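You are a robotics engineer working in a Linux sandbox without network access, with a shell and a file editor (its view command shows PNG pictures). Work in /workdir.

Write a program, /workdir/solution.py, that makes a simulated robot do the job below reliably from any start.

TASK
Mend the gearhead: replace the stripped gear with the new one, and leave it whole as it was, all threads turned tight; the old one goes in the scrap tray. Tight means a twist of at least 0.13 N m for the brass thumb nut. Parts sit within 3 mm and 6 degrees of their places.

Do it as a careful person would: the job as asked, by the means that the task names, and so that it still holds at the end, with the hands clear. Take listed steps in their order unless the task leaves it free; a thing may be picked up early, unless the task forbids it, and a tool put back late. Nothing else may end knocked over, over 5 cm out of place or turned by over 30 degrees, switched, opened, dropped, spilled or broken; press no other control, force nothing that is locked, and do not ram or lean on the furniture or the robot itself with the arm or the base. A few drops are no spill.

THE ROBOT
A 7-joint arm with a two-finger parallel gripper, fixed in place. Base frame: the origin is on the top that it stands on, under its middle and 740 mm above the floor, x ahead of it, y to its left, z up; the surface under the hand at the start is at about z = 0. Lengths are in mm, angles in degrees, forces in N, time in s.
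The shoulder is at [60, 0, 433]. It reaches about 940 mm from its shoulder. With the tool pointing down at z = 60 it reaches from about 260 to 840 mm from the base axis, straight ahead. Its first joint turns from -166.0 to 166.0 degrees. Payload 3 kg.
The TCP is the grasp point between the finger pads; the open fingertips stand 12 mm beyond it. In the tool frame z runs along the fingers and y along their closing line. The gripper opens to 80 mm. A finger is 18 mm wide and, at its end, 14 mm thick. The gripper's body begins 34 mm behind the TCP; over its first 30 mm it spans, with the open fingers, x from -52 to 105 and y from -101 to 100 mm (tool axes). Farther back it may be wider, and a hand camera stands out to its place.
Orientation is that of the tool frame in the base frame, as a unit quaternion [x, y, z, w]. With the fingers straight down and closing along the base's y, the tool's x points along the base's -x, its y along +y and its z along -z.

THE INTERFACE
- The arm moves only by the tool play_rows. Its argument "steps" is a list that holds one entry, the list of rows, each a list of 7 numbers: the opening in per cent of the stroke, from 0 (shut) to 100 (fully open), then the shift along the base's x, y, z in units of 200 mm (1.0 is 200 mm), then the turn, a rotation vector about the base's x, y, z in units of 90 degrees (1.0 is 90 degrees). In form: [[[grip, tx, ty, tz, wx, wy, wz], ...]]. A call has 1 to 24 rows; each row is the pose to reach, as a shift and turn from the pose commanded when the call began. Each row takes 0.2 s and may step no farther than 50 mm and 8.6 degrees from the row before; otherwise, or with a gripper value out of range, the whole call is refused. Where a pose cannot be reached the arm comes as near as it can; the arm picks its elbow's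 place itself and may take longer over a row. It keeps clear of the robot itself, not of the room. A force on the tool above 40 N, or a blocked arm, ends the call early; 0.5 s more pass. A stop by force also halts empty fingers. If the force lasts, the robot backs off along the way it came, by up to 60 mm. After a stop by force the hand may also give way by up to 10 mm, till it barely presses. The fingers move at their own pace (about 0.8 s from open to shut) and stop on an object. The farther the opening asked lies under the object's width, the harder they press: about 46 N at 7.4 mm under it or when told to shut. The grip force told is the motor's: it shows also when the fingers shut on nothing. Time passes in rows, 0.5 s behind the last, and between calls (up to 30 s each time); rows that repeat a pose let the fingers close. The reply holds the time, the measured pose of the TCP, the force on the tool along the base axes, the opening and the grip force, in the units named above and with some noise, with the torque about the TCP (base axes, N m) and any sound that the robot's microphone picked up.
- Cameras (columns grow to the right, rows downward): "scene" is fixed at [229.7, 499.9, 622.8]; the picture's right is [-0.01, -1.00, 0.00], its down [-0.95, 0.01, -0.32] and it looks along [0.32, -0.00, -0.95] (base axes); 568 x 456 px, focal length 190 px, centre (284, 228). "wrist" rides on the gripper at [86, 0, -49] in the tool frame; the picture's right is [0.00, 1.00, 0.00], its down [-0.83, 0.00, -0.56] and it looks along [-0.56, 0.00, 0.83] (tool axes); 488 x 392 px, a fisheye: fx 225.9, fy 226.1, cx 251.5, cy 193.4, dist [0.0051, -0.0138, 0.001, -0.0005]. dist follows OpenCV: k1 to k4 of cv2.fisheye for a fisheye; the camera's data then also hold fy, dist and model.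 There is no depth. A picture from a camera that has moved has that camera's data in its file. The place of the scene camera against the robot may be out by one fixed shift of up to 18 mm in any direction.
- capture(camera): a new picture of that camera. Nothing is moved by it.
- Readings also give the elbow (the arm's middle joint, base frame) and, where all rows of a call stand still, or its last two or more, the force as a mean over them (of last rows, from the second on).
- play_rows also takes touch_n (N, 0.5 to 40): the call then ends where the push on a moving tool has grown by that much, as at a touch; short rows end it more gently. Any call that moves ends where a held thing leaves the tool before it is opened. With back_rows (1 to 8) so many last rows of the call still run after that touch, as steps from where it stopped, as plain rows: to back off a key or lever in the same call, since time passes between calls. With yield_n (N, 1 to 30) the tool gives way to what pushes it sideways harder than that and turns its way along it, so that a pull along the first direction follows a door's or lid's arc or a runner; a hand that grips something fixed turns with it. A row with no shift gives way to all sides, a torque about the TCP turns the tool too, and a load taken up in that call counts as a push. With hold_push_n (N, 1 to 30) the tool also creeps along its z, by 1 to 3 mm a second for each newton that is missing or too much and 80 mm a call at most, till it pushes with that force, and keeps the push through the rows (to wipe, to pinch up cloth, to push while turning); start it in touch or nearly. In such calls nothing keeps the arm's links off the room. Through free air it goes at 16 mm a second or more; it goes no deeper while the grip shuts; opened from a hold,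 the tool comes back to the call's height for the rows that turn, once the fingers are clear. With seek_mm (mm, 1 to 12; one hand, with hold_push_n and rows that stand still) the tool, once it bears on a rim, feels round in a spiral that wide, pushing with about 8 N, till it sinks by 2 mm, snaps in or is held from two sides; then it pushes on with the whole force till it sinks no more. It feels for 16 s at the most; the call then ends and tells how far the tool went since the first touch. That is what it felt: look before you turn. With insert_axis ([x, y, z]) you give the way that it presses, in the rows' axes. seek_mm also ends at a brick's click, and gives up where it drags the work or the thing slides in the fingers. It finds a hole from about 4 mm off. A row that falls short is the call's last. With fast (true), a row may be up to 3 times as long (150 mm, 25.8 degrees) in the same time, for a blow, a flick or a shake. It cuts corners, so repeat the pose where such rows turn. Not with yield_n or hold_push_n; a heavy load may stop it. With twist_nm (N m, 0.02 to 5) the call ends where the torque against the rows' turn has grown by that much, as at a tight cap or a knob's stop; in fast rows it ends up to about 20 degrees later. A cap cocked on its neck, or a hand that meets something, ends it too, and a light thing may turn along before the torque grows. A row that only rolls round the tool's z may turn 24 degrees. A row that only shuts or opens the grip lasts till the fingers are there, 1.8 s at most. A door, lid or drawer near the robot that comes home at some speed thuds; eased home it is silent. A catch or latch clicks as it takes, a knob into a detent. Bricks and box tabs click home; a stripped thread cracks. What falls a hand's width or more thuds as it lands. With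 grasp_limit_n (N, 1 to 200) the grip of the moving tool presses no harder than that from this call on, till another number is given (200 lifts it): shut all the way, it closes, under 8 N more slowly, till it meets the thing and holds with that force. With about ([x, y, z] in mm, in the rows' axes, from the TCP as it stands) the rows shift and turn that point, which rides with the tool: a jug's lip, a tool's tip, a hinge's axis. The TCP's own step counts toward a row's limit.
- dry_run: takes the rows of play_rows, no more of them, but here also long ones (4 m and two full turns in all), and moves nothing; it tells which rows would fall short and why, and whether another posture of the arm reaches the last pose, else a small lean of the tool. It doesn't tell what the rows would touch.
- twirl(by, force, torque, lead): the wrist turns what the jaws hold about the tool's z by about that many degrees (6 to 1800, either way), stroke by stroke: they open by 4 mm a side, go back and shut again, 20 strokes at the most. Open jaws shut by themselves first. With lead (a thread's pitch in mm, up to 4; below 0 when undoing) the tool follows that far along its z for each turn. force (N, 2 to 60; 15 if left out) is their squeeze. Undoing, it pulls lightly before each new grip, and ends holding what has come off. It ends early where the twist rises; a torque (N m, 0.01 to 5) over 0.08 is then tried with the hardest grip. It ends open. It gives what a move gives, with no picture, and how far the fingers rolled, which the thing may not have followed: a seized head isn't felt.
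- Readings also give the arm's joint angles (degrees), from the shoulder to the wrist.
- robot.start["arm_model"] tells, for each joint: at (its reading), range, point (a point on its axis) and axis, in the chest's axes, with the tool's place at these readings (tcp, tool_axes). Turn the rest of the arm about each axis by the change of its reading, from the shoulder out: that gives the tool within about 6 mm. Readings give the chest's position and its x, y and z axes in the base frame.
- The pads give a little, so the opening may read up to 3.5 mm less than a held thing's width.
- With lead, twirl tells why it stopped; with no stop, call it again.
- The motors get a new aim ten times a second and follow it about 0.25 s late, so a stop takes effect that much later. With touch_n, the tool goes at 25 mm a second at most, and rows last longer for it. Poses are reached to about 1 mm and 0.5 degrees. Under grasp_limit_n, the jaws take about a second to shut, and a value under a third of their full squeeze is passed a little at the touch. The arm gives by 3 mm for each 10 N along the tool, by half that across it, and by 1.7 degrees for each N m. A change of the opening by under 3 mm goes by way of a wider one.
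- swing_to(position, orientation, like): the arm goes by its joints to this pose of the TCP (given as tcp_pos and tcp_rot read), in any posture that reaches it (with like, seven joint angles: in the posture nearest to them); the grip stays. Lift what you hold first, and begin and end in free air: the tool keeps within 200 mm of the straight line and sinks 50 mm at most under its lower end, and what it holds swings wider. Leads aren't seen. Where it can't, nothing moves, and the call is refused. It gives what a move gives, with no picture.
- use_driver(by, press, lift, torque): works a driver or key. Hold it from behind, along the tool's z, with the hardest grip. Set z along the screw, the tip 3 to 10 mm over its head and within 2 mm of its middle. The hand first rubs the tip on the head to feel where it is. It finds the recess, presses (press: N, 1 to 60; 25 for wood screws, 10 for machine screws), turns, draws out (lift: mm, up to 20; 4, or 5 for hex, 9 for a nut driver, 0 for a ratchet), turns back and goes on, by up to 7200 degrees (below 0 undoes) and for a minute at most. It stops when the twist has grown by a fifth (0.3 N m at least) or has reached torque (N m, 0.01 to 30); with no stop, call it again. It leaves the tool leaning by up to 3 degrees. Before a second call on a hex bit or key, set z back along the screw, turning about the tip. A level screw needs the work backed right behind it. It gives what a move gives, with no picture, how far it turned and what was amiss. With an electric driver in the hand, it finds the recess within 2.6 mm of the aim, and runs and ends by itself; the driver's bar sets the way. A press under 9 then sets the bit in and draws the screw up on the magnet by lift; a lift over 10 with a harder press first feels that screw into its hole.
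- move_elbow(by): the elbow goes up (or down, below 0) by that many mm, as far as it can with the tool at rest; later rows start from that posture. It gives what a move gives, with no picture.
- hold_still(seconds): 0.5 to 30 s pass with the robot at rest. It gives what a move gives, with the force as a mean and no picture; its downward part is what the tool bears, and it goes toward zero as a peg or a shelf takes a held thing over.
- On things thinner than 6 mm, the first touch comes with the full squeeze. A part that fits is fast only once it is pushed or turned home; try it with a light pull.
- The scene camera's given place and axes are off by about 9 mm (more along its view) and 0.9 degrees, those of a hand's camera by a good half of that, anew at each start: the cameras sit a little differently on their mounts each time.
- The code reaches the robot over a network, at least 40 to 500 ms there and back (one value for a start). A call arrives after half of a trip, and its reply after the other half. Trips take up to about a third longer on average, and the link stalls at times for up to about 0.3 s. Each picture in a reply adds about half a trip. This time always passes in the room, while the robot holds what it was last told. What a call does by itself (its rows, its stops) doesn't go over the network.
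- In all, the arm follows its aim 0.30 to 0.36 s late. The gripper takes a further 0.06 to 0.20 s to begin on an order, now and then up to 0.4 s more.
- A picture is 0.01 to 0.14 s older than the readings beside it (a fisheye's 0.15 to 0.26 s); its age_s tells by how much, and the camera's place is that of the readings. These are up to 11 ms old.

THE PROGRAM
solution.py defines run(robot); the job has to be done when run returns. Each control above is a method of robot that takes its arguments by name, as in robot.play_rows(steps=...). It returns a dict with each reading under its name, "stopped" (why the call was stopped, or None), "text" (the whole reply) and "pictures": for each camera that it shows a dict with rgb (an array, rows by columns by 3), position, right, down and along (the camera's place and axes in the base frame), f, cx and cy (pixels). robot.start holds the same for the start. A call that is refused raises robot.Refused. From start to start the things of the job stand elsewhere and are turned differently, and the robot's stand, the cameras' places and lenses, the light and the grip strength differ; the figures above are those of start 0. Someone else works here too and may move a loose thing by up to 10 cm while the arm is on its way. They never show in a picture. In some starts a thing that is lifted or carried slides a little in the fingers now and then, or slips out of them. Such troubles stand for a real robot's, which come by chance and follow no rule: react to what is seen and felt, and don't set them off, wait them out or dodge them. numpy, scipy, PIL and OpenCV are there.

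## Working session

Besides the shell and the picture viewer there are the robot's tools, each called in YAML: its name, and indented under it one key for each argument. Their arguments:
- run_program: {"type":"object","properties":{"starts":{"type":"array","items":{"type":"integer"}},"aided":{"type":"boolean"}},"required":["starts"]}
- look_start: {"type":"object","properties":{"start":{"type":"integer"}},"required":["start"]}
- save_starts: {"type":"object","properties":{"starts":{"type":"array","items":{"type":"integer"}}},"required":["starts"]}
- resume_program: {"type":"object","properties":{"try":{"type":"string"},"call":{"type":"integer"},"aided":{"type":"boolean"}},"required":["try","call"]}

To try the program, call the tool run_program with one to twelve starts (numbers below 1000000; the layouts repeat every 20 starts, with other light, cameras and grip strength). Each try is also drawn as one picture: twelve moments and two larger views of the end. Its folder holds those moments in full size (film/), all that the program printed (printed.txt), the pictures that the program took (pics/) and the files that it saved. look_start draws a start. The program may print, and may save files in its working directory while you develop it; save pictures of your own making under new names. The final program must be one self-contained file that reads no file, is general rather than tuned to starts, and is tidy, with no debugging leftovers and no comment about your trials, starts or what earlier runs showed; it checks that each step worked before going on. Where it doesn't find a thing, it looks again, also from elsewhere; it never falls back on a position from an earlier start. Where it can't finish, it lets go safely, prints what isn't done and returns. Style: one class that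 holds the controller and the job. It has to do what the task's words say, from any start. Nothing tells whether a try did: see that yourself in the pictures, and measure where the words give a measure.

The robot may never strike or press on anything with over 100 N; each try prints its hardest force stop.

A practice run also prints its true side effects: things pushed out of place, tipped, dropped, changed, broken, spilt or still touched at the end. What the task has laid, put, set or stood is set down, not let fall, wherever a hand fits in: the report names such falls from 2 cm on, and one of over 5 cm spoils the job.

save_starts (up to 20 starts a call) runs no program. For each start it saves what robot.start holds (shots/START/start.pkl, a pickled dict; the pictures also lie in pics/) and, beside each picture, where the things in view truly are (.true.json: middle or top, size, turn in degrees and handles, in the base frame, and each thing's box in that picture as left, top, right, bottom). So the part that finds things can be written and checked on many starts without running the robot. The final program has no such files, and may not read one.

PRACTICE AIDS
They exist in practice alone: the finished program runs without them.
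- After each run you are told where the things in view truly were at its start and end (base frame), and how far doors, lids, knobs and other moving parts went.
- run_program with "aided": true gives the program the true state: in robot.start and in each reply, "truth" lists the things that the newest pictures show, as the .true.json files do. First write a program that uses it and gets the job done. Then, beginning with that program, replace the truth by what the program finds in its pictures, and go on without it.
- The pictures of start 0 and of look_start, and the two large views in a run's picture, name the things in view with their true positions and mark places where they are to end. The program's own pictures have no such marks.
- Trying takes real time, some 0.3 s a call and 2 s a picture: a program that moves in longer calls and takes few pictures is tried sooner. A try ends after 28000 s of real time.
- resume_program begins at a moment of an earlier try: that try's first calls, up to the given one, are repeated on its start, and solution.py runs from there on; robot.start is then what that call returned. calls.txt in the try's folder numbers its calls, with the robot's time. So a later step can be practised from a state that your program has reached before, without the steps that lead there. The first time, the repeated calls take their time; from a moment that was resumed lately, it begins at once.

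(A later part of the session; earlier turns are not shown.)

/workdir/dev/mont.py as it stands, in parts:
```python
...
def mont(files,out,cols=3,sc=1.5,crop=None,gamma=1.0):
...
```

```bash
cd /workdir && ls && ls dev runs && cat dev/base.py && cat dev/cam.py
```

```text
dev
m_scene0.png
m_scene1.png
m_wrist0.png
m_wrist1.png
pics
runs
shots
solution.py
start0
z.png
z2.png
dev:
base.py
cam.py
e1.py
e2.py
e3.py
e4.py
e5.py
e6.py
e7.py
e8.py
m1.py
m2.py
mont.py
mount0.npy

runs:
002_start6
003_start0
004_start0
005_start0
006_start0
007_start0
008_start0
009_start0
010_start1
010_start10
010_start11
010_start12
010_start2
010_start26
010_start3
010_start4
010_start5
010_start7
010_start8
010_start9
import numpy as np, cv2, pickle, time
from scipy.spatial.transform import Rotation as Rot

def down(yaw):
    """tool down; yaw = heading of tool x (camera side)"""
    c,s=np.cos(np.radians(yaw)),np.sin(np.radians(yaw))
    return np.array([[c,s,0],[s,-c,0],[0,0,-1.]])

class Dev:
    def __init__(s,robot):
        s.r=robot; s.last=robot.start; s.sync(); s.grip=min(100,s.last['width']/0.8); s.log=[]; s.t0=time.time()
    def sync(s):
        s.p=np.array(s.last['tcp_pos'],float); s.R=Rot.from_quat(s.last['tcp_rot']).as_matrix()
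    def note(s,o,tag=''):
        s.last=o
        M=Rot.from_quat(o['tcp_rot']).as_matrix()
        print(tag,'t',o['time_s'],'rt %.0f'%(time.time()-s.t0),o['tcp_pos'],'yaw %.1f lean %.1f %.1f'%(np.degrees(np.arctan2(M[1,0],M[0,0])),np.degrees(M[0,2]),np.degrees(M[1,2])),'F',o.get('mean force',o['ft_force']),'T',o['torque'],'w',o['width'],o['gripper_force'],'j3,7',o['joint angles'][2],o['joint angles'][6],(o['stopped'] or '')[:110],o.get('sound',''))
        return o
    def go(s,p=None,R=None,w=None,step=40,turn=8,hold=0,tag='go',**kw):
        p=s.p if p is None else np.array(p,float); R=s.R if R is None else R
        if w is not None: s.grip=float(np.clip(w/0.8,0,100))
        while True:
            d=p-s.p; rv=Rot.from_matrix(R@s.R.T).as_rotvec(degrees=True)
            j7=s.last['joint angles'][6]
            if abs(rv[2])>20 and np.hypot(rv[0],rv[1])<0.2*abs(rv[2]) and not -200<j7-rv[2]<110 and abs(j7-rv[2]+360*np.sign(rv[2])+45)<abs(j7-rv[2]+45):
                s.go(s.p,Rot.from_euler('z',-np.sign(rv[2])*120,degrees=True).as_matrix()@s.R,tag='unwind'); continue
            n=max(1,int(np.ceil(max(np.linalg.norm(d)/step,np.linalg.norm(rv)/turn))))
            m=min(n,24-hold)
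            rows=[[s.grip,*(d*k/n/200),*(rv*k/n/90)] for k in range(1,m+1)]
            if m==n: rows+=[rows[-1]]*hold
            o=s.note(s.r.play_rows(steps=[[list(map(float,r)) for r in rows]],**kw),tag)
            if o['stopped']:
                s.sync(); return o
            s.p=s.p+d*m/n; s.R=Rot.from_rotvec(rv*m/n,degrees=True).as_matrix()@s.R
            if np.linalg.norm(s.p-o['tcp_pos'])>12: raise RuntimeError('fell short '+o['text'])
            if m==n: return o
    def snap(s,tag='',cam='wrist'):
        o=s.r.capture(camera=cam)
        s.log.append(dict(tag=tag,pic=o['pictures'][cam],tcp=o.get('tcp_pos',s.last['tcp_pos']),rot=o.get('tcp_rot',s.last['tcp_rot']),truth=o.get('truth'),width=o.get('width')))
        pickle.dump(s.log,open('log.pkl','wb'))
        return o
    def truth(s,name,o=None):
        t=(o or s.r.start)['truth']
        t=t['things'] if isinstance(t,dict) else t
        return [x for x in t if x['name']==name and 'centre' in x]
    def tr(s,*names,cam='wrist'):
        o=s.snap(cam=cam)
        print('   pic',len(s.log)-1,[(x['name'][:9],x['centre'],x['yaw'],x['tilt']) for x in o['truth'] if 'centre' in x and any(n in x['name'] for n in names)])
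        return o
    def fine(s,p,n=2,**kw):
        p=np.array(p,float)
        s.go(p,hold=2,**kw)
        for i in range(n):
            e=p-s.last['tcp_pos']
            if np.abs(e).max()<0.25: break
            s.go(s.p+e,hold=2,tag='fine')
    def rows(s,rows,tag='rows',**kw):
        o=s.note(s.r.play_rows(steps=[[[s.grip if r[0] is None else r[0]/.8,r[1]/200,r[2]/200,r[3]/200,0,0,r[4]/90] for r in rows]],**kw),tag); s.sync(); return o
import numpy as np, cv2, pickle
from scipy.spatial.transform import Rotation as Rot
from scipy.optimize import least_squares
from scipy.ndimage import map_coordinates
class V:
    def __init__(s,pic,mount=np.zeros(6)):
        s.pic=pic; s.rgb=pic['rgb']; s.set(mount)
    def set(s,m):
        p=s.pic; A=np.array([p['right'],p['down'],p['along']]); u,_,v=np.linalg.svd(A); A=u@v
        s.c=np.array(p['position'])+m[:3]@A; s.A=Rot.from_rotvec(m[3:],degrees=True).as_matrix()@A
    def proj(s,P):
        p=s.pic; q=(np.asarray(P,float)-s.c)@s.A.T
        r=np.hypot(q[...,0],q[...,1])+1e-9
        if p.get('model')=='fisheye':
            t=np.arctan2(r,q[...,2]); k=p['dist']; t2=t*t
            g=t*(1+t2*(k[0]+t2*(k[1]+t2*(k[2]+t2*k[3]))))/r
        else: g=1/np.maximum(q[...,2],1e-3)
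        return np.stack([p['cx']+p['f']*g*q[...,0],p['cy']+p.get('fy',p['f'])*g*q[...,1]],-1)
    def rect(s,o,ex,ey,nx,ny):
        u,v=np.meshgrid(np.arange(nx),np.arange(ny))
        uv=s.proj(np.array(o)+u[...,None]*np.array(ex)+v[...,None]*np.array(ey)).astype(np.float32)
        return cv2.remap(s.rgb,uv[...,0],uv[...,1],cv2.INTER_CUBIC)
def G(p,c=(270,480),yaw=-90):
    a=np.radians(yaw); R=np.array([[np.cos(a),-np.sin(a),0],[np.sin(a),np.cos(a),0],[0,0,1]])
    return np.asarray(p,float)@R.T+[c[0],c[1],0]
def top(v,z,x0,x1,y0,y1,sc,c=(270,480),yaw=-90,grid=10):
    o=G([x0,y1,z],c,yaw); im=v.rect(o,(G([x0+1,y1,z],c,yaw)-o)/sc,(G([x0,y1-1,z],c,yaw)-o)/sc,int((x1-x0)*sc),int((y1-y0)*sc))[...,::-1].copy()
    im=(255*(im/255.)**0.75).astype(np.uint8)
    if grid:
      for x in range(int(np.ceil(x0/grid))*grid,x1,grid):
        for y in range(int(np.ceil(y0/grid))*grid,y1,grid):
            cv2.circle(im,(int((x-x0)*sc),int((y1-y)*sc)),2 if x and y else 3,(0,0,255) if x and y else (0,255,0),-1)
    return im
def seg(a,b,n):
    a,b=np.array(a,float),np.array(b,float); t=(np.arange(n)+.5)/n
    return a+t[:,None]*(b-a),np.tile((b-a)/np.linalg.norm(b-a),(n,1))
def rectangle(x0,x1,y0,y1,z,n):
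    c=[(x0,y0,z),(x1,y0,z),(x1,y1,z),(x0,y1,z)]
    S=[seg(c[i],c[(i+1)%4],n) for i in range(4)]
    return np.vstack([s[0] for s in S]),np.vstack([s[1] for s in S])
def circ(x,y,z,r,n):
    a=np.arange(n)*2*np.pi/n
    return np.c_[x+r*np.cos(a),y+r*np.sin(a),z+0*a],np.c_[-np.sin(a),np.cos(a),0*a]
def measure(v,P,T,r,gam=1.0):
    u=v.proj(P); t=v.proj(P+0.1*T)-u; t/=np.linalg.norm(t,axis=1)[:,None]; n=np.c_[-t[:,1],t[:,0]]
    k=np.arange(-r-1,r+1.01,0.25); q=u[:,None]+k[None,:,None]*n[:,None]
    im=(v.rgb/255.)**gam*16
    I=np.stack([sum(map_coordinates(im[...,c],[q[...,1]+d*t[:,1:2],q[...,0]+d*t[:,:1]],order=1) for d in(-1,0,1)) for c in range(3)],-1)
    g=np.linalg.norm(I[:,8:]-I[:,:-8],axis=2); k=k[4:-4]
    i=g.argmax(1); ok=(i>0)&(i<len(k)-1)&(g.max(1)>1.5)
    w=np.maximum(g-0.8*g.max(1)[:,None],0)*(np.abs(k[None]-k[i][:,None])<1.6)
    d=(w*k).sum(1)/(w.sum(1)+1e-9)
    return u+d[:,None]*n,n,ok
```

```bash
cd /workdir && cat dev/m2.py && cat dev/e8.py && cat dev/mont.py
```

```text
import sys; sys.path.insert(0,'dev')
from cam import *; from mont import mont
np.set_printoptions(precision=2,suppress=True,linewidth=200)
L=pickle.load(open('runs/003_start0/log.pkl','rb'))
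vs=[V(L[i]['pic']) for i in (0,1,2,3,4,7)]
def model(x):
    a=rectangle(-70-x[11],70+x[11],-40-x[11],40+x[11],141,24); b=rectangle(x[6],x[7],x[8],x[9],141+x[10],12)
    return G(np.vstack([a[0],b[0]])),G(np.vstack([a[1],b[1]]),(0,0))
for gam in (1,1.5,2.2):
  x=np.r_[np.load('dev/mount0.npy'),-42,2,-24,8,0.2,0]
  for r in (3,2,2):
    P,T=model(x)
    for v in vs: v.set(x[:6])
    M=[measure(v,P,T,r,gam) for v in vs]
    def res(x):
        P,T=model(x); o=[]
        for v,(u,n,ok) in zip(vs,M):
            v.set(x[:6]); o.append(((v.proj(P)-u)*n).sum(1)[ok])
        return np.concatenate(o)
    s=least_squares(res,x,loss='cauchy',f_scale=r/8); x=s.x
  print(gam,x,np.median(np.abs(s.fun)),len(s.fun))
  if gam==1.5: m=x[:6]
np.save('dev/mount0.npy',m)
vs=[V(L[i]['pic'],m) for i in (0,6,7,8,9,10)]
def model(x):
    c=[(x[0],x[2],x[3]),(x[1],x[2],x[3]),(x[1],x[4],x[5]),(x[0],x[4],x[5])]
    S=[seg(c[i],c[(i+1)%4],30) for i in range(4)]
    return G(np.vstack([s[0] for s in S])),G(np.vstack([s[1] for s in S]),(0,0))
for yt in (215,240,270,300):
  x=np.array([-266,154,118,0,yt,265.])
  for r in (12,12,8,5,3,2):
    P,T=model(x); M=[measure(v,P,T,r) for v in vs]
    s=least_squares(lambda x:np.concatenate([((v.proj(model(x)[0])-u)*n).sum(1)[ok] for v,(u,n,ok) in zip(vs,M)]),x,loss='cauchy',f_scale=r/8); x=s.x
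  print(x,np.median(np.abs(s.fun)),len(s.fun))
def run(robot):
    d=Dev(robot)
    d.log+= [dict(tag='start',pic=robot.start['pictures'][c],truth=robot.start['truth']) for c in('scene','wrist')]
    c=d.truth('gearhead cover')[0]['centre'][:2]; az=np.degrees(np.arctan2(c[1],c[0]))
    d.go([*d.p[:2],max(d.p[2],340)])
    for z,yaws in ((340,(120,230,340)),(225,(340,230,120))):
        for y in yaws:
            d.go([*c,z],down(az+y),hold=2,step=48); d.tr('new','tray')
    d.snap(cam='scene')
    d.go([*c,310])
    g=np.array(d.truth('new gear',d.snap() if 0 else None)[0]['centre'][:2]); az=np.degrees(np.arctan2(g[1],g[0]))
    d.go([*g,310],down(az+180),hold=2); d.tr('new','tray')
    print(d.last['joint angles'])
import sys,cv2,numpy as np,glob
def mont(files,out,cols=3,sc=1.5,crop=None,gamma=1.0):
    ims=[]
    for f in files:
        im=cv2.imread(f) if isinstance(f,str) else f
        if crop: im=im[crop[1]:crop[3],crop[0]:crop[2]]
        im=cv2.resize(im,None,fx=sc,fy=sc,interpolation=cv2.INTER_CUBIC)
        if gamma!=1: im=(255*(im/255.)**gamma).astype(np.uint8)
        if isinstance(f,str): cv2.putText(im,f.split('/')[-1][:-4],(4,16),0,0.5,(0,255,255),1)
        ims.append(im)
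    h=max(i.shape[0] for i in ims);w=max(i.shape[1] for i in ims)
    ims=[cv2.copyMakeBorder(i,0,h-i.shape[0],0,w-i.shape[1],0) for i in ims]
    while len(ims)%cols: ims.append(ims[0]*0)
    cv2.imwrite(out,np.vstack([np.hstack(ims[i:i+cols]) for i in range(0,len(ims),cols)]))
if __name__=='__main__':
    fs=sorted(glob.glob(sys.argv[1]+'/pics/*wrist.png'))
    a,b=int(sys.argv[2]),int(sys.argv[3])
    mont(fs[a:b],'/workdir/z.png',cols=int(sys.argv[4]) if len(sys.argv)>4 else 3,sc=float(sys.argv[5]) if len(sys.argv)>5 else 1.4,gamma=0.8)
```

```bash
cd /workdir && cat > dev/show.py <<'E'
import sys,pickle; sys.path.insert(0,'dev')
from mont import mont
import cv2
L=pickle.load(open(sys.argv[1]+'/log.pkl','rb'))
idx=[int(i) for i in sys.argv[2].split(',')]
ims=[]
for i in idx:
    im=L[i]['pic']['rgb'][...,::-1].copy(); cv2.putText(im,str(i)+' '+L[i].get('tag',''),(4,14),0,0.45,(0,255,255),1); ims.append(im)
mont(ims,'z.png',cols=int(sys.argv[3]),sc=float(sys.argv[4]),gamma=0.85)
E
python3 dev/show.py runs/010_start1 0,1,2,3,4,5,6,7,9 3 1.1; cat shots/1/pics/*scene.true.json | head -c 2500; python3 -c "
import pickle;s=pickle.load(open('shots/1/start.pkl','rb'));print(s.keys());print(s['arm_model'])"
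```

```text
{"time_s": 0.0, "things": [{"name": "steel output gear", "centre": [270.0, 407.0, 134.0], "size": [54.0, 54.0, 84.0], "yaw": -90.0, "tilt": 0, "foot_top_z": [93.0, 176.0], "box": [239, 313, 245, 320]}, {"name": "new gear", "centre": [378.0, 393.0, 17.0], "size": [46.0, 46.0, 34.0], "yaw": 160.0, "tilt": 0, "foot_top_z": [0.0, 34.0], "box": [237, 357, 255, 377]}, {"name": "gearhead cover", "centre": [270.0, 430.0, 130.0], "size": [140.0, 80.0, 48.0], "yaw": -90.0, "tilt": 0, "foot_top_z": [106.0, 154.0], "box": [224, 297, 283, 338]}, {"name": "brass thumb nut", "centre": [297.0, 486.0, 153.0], "size": [20.0, 19.0, 24.0], "yaw": -90.0, "tilt": 0, "foot_top_z": [141.0, 165.0], "box": [272, 320, 281, 329]}, {"name": "brass thumb nut", "centre": [243.0, 374.0, 153.0], "size": [20.0, 19.0, 24.0], "yaw": -90.0, "tilt": 0, "foot_top_z": [141.0, 165.0], "box": [224, 301, 233, 311]}, {"name": "scrap tray", "top": [310.0, 680.0, 4.0], "size": [124.0, 104.0], "yaw": -90.0}]}dict_keys(['stopped', 'text', 'time_s', 'tcp_pos', 'tcp_rot', 'ft_force', 'torque', 'width', 'gripper_force', 'joint angles', 'elbow', 'chest position', 'chest axes', 'pictures', 'arm_model'])
{'at': [91.77, -20.57, 17.04, 141.74, 6.96, 58.19, 104.1], 'range': [[-164.0, 164.0], [-99.0, 99.0], [-164.0, 164.0], [6.0, 174.0], [-164.0, 164.0], [-33.0, 179.0], [-209.0, 119.0]], 'point': [[60.0, 0.0, 0.0], [60.0, 0.0, 0.0], [63.4, -111.0, 295.9], [37.0, -37.9, 323.6], [-62.7, 318.0, 190.8], [-62.7, 318.0, 190.8], [-84.2, 403.3, 83.8]], 'axis': [[0.0, 0.0, 1.0], [-0.9995, -0.0308, 0.0], [0.0108, -0.3512, 0.9362], [-0.9472, -0.3038, -0.103], [-0.207, 0.8242, -0.5271], [-0.9699, -0.2436, 0.0], [0.0, -0.0001, -1.0]], 'slides': [False, False, False, False, False, False, False], 'tcp': [-84.2, 403.3, -16.2], 'tool_axes':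 [[-1.0, 0.0, 0.0], [0.0, 1.0, -0.0001], [0.0, -0.0001, -1.0]]}
```

View /workdir/z.png

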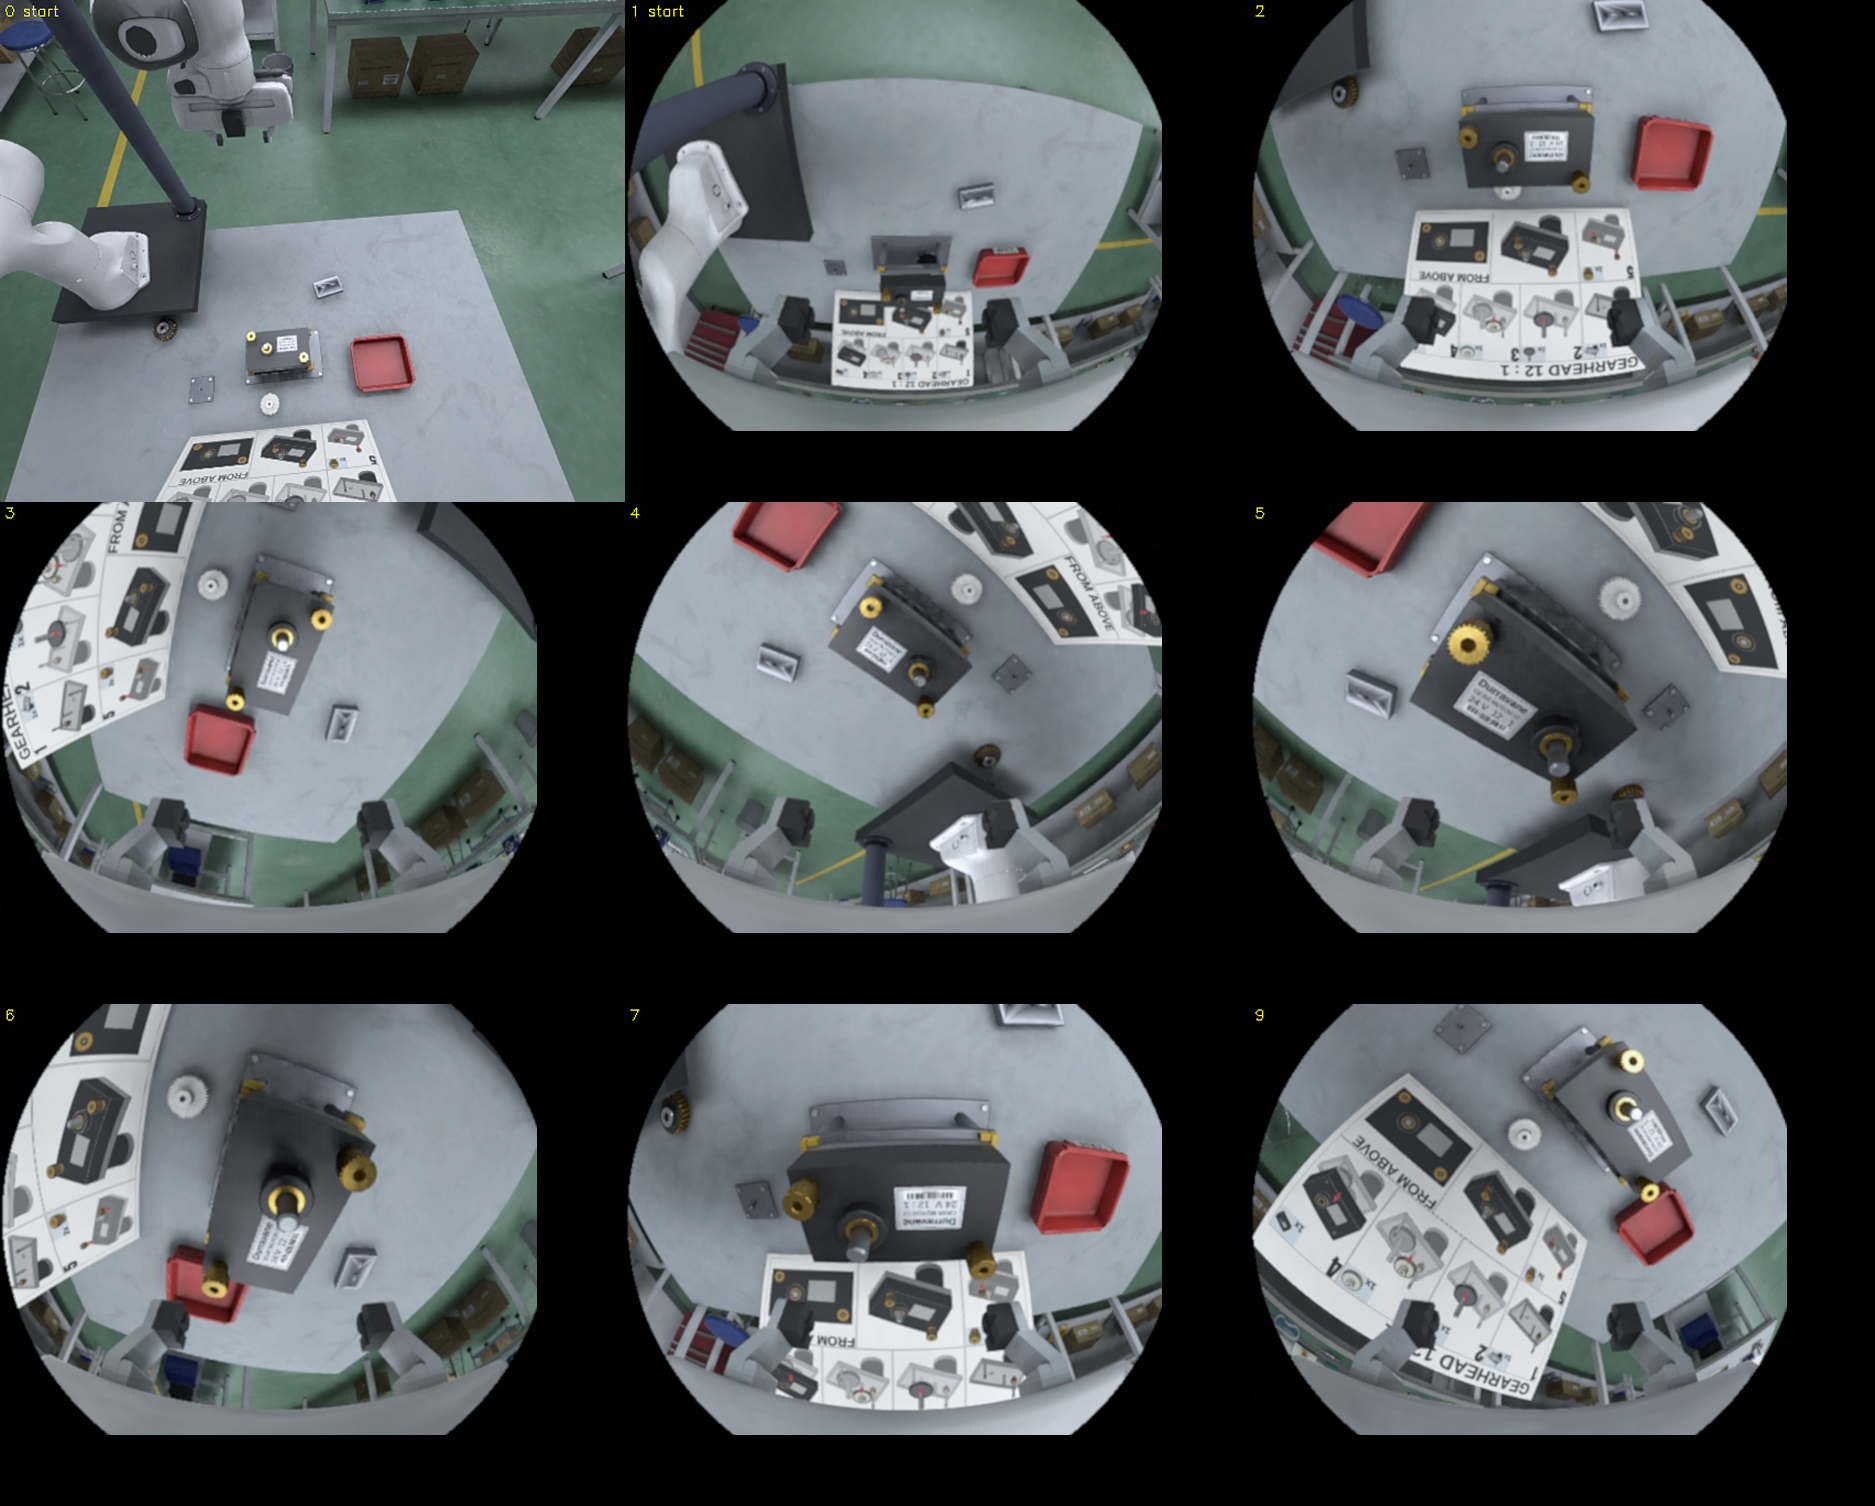

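View /workdir/m_scene0.png

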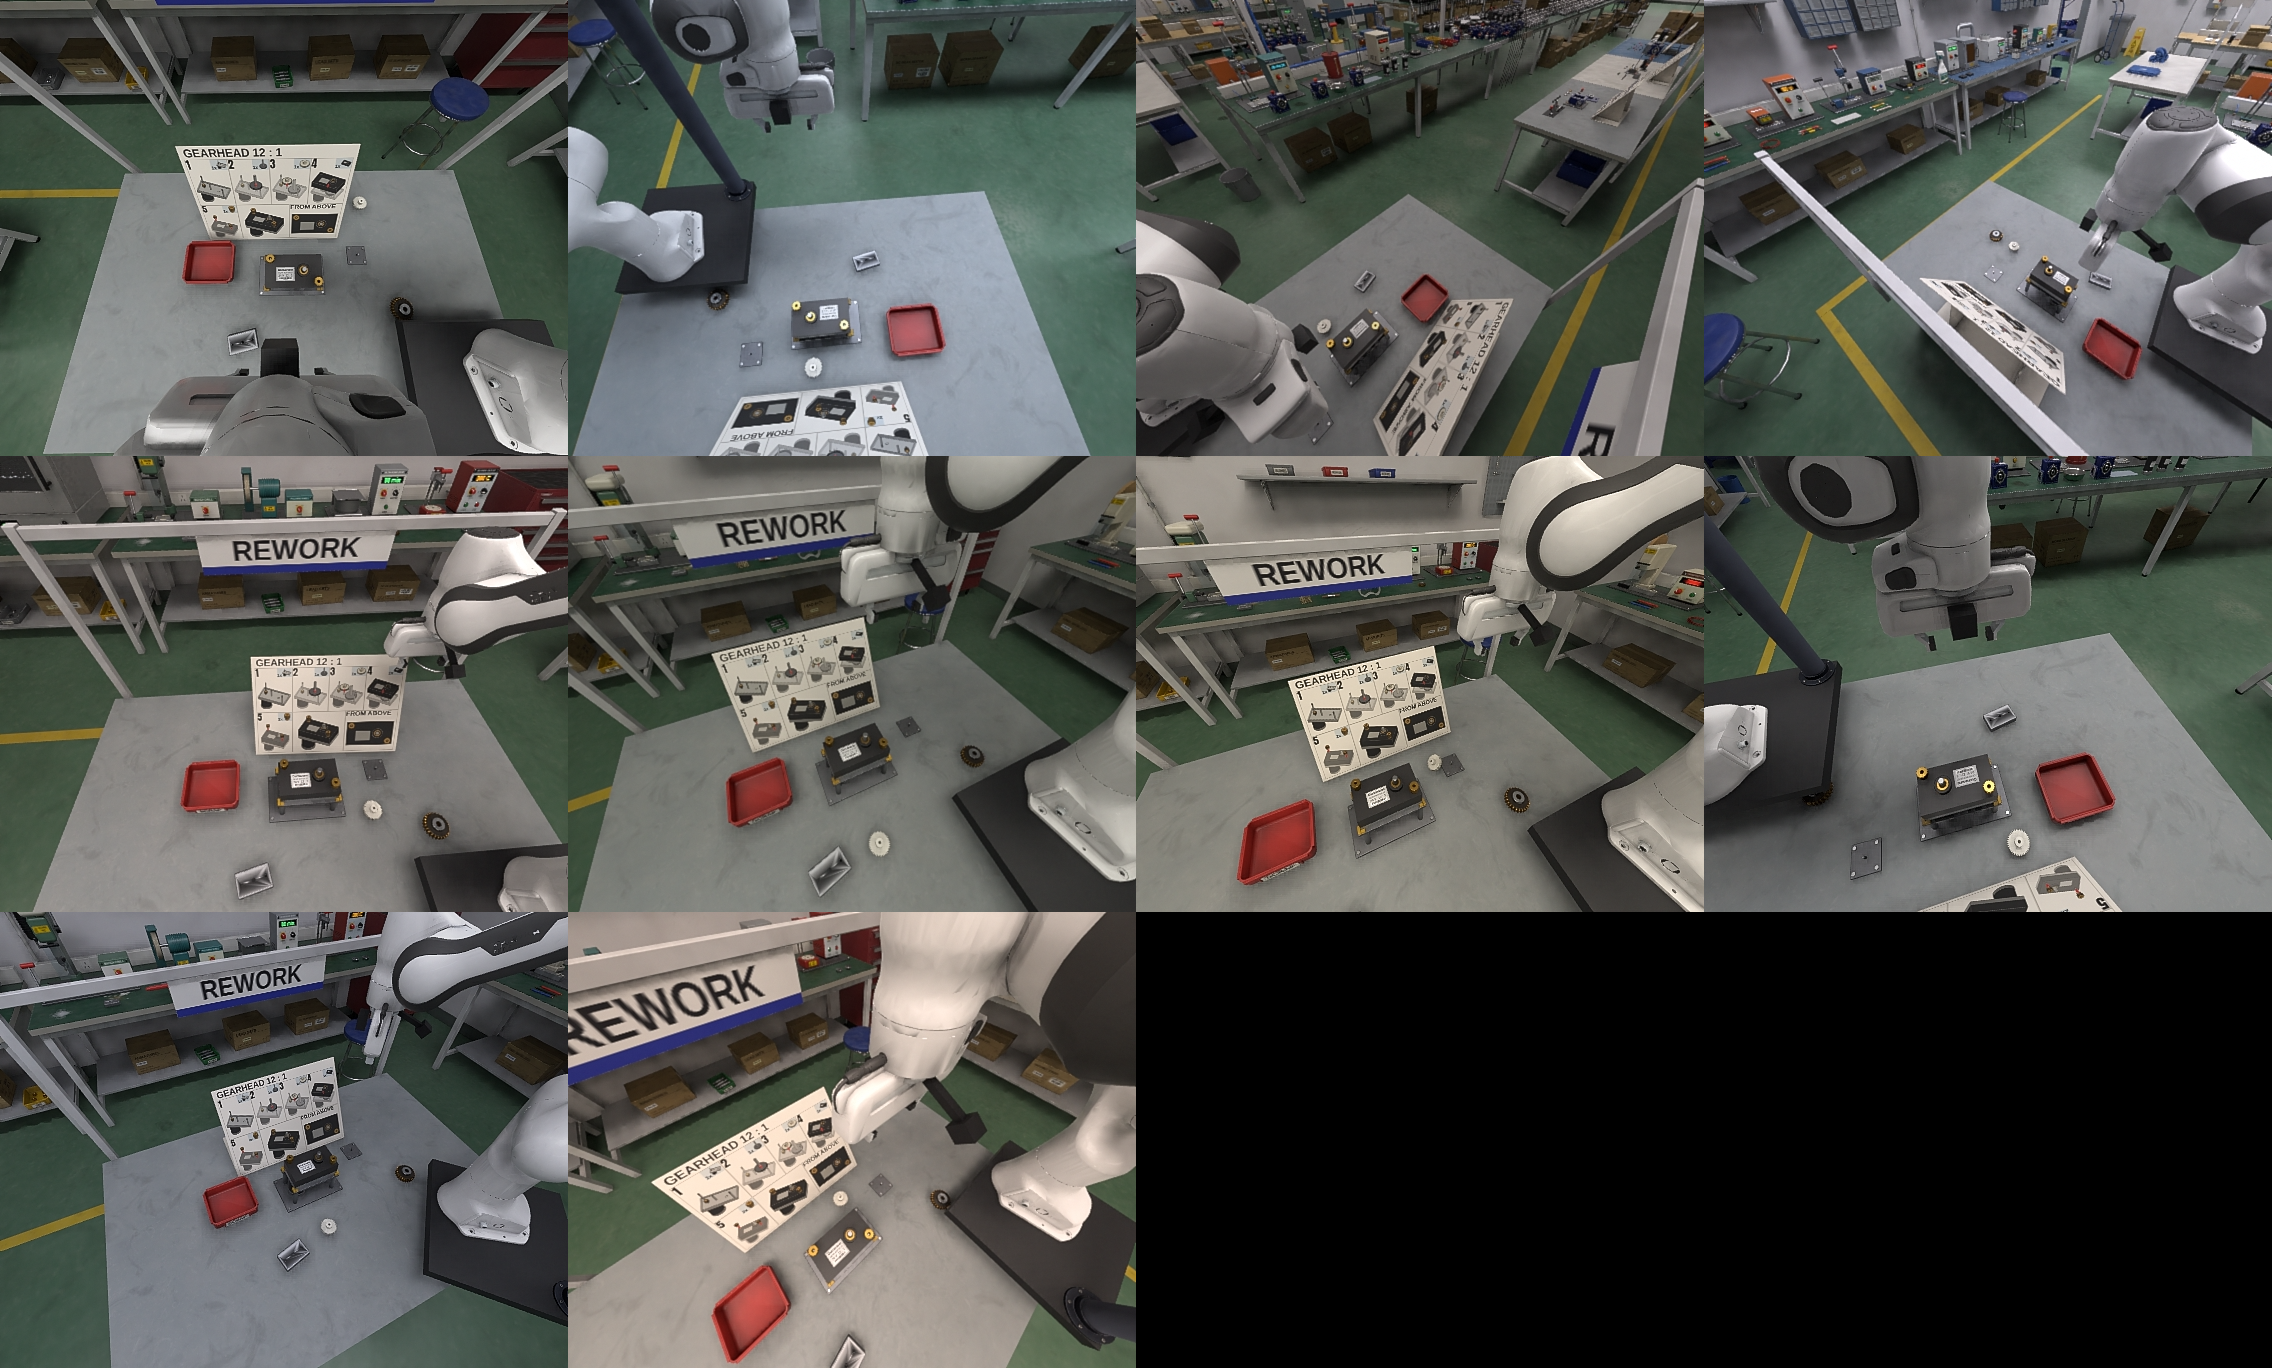

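View /workdir/m_scene1.png

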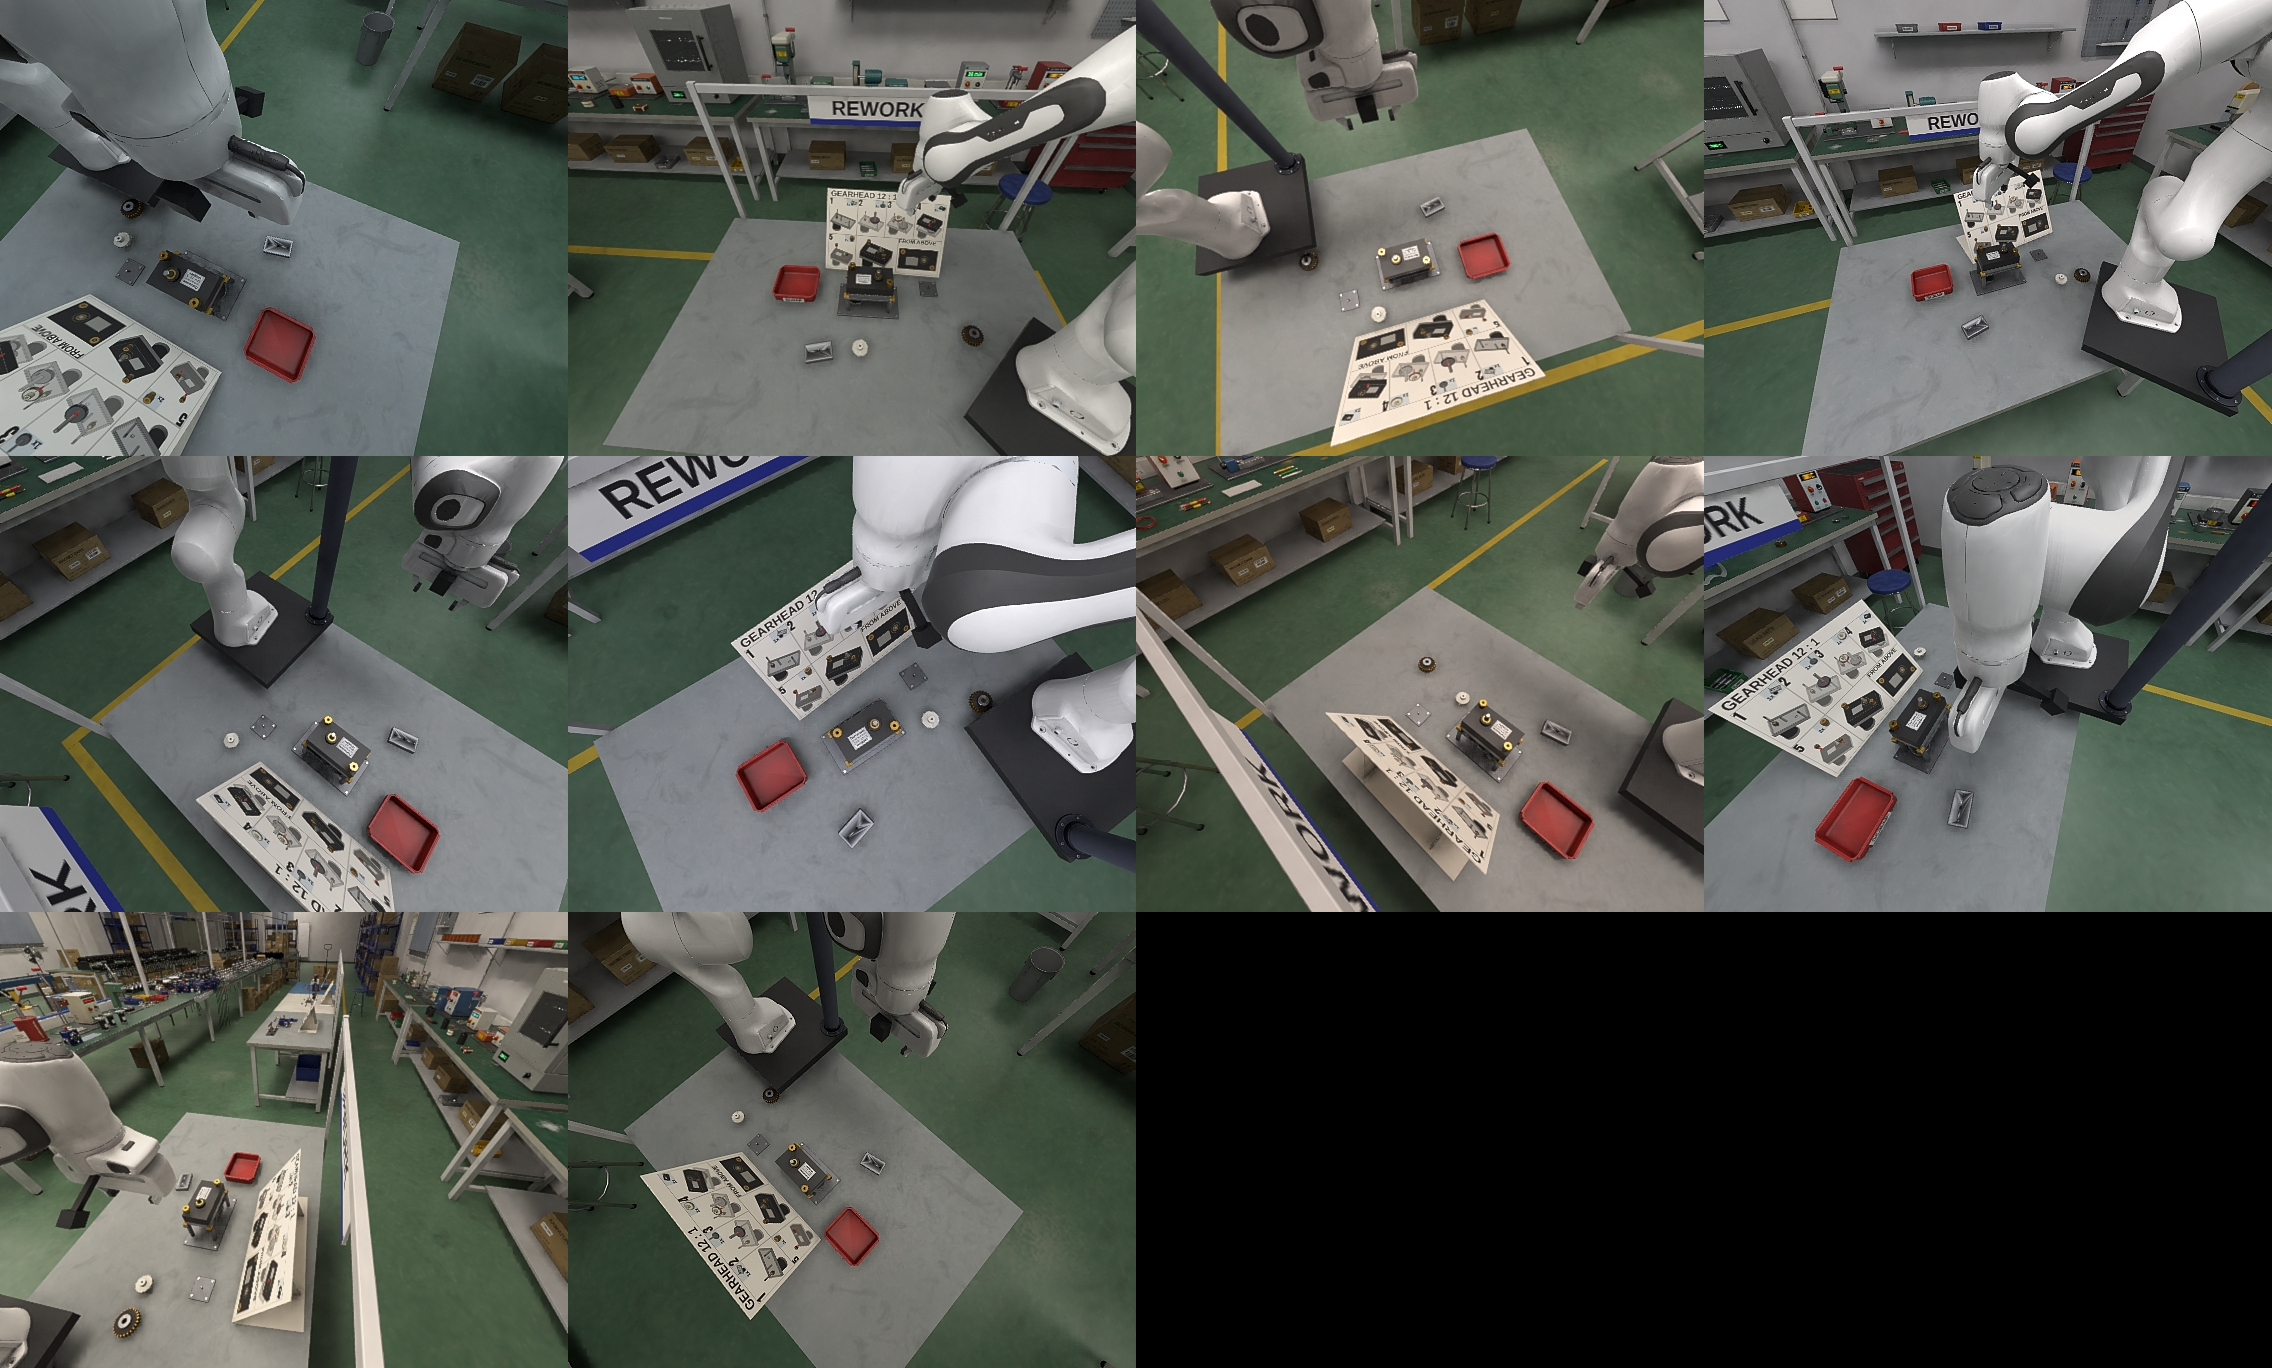

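```bash
cd /workdir && python3 -c "
import pickle
for r in ('003','006','008','009'):
    L=pickle.load(open('runs/%s_start0/log.pkl'%r,'rb'))
    print(r,[(i,[round(x) for x in l['tcp']]) for i,l in enumerate(L)])
"; python3 dev/show.py runs/006_start0 6,9,12,14,16,18,20,22,25 3 1.15
```

```text
003 [(0, [269, 482, 298]), (1, [270, 481, 214]), (2, [270, 480, 215]), (3, [270, 479, 215]), (4, [330, 480, 215]), (5, [191, 480, 130]), (6, [379, 631, 299]), (7, [380, 520, 299]), (8, [380, 421, 299]), (9, [328, 242, 300]), (10, [329, 279, 70]), (11, [469, 200, 80]), (12, [470, 221, 45])]
006 [(0, [297, 535, 165]), (1, [297, 535, 168]), (2, [296, 536, 171]), (3, [296, 535, 171]), (4, [296, 535, 181]), (5, [151, 500, 61]), (6, [244, 423, 165]), (7, [244, 423, 168]), (8, [244, 424, 171]), (9, [244, 424, 172]), (10, [244, 423, 182]), (11, [150, 440, 60]), (12, [271, 456, 231]), (13, [269, 456, 155]), (14, [269, 456, 163]), (15, [270, 457, 200]), (16, [269, 457, 245]), (17, [269, 457, 245]), (18, [51, 440, 244]), (19, [50, 440, 49]), (20, [49, 438, 119]), (21, [300, 478, 220]), (22, [299, 480, 185]), (23, [349, 490, 184]), (24, [270, 489, 185]), (25, [270, 489, 185])]
008 [(0, [271, 494, 150]), (1, [271, 493, 133]), (2, [271, 493, 133]), (3, [270, 492, 175]), (4, [301, 479, 215]), (5, [350, 489, 190]), (6, [310, 730, 232]), (7, [309, 730, 101]), (8, [509, 241, 200]), (9, [509, 240, 55]), (10, [509, 240, 35]), (11, [509, 240, 100]), (12, [270, 494, 175]), (13, [270, 494, 144])]
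009 [(0, [270, 494, 133]), (1, [270, 495, 133]), (2, [270, 494, 143]), (3, [270, 494, 133]), (4, [270, 494, 151]), (5, [270, 494, 140]), (6, [270, 494, 137]), (7, [300, 477, 198]), (8, [270, 456, 210]), (9, [269, 457, 154]), (10, [271, 456, 229]), (11, [297, 536, 181]), (12, [297, 536, 175]), (13, [297, 537, 174]), (14, [295, 537, 172]), (15, [295, 538, 172]), (16, [293, 541, 170]), (17, [293, 541, 168]), (18, [294, 541, 167]), (19, [244, 424, 182]), (20, [243, 424, 175]), (21, [242, 425, 176]), (22, [242, 425, 173]), (23, [241, 426, 173]), (24, [240, 426, 171]), (25, [243, 426, 169]), (26, [244, 426, 169])]
```

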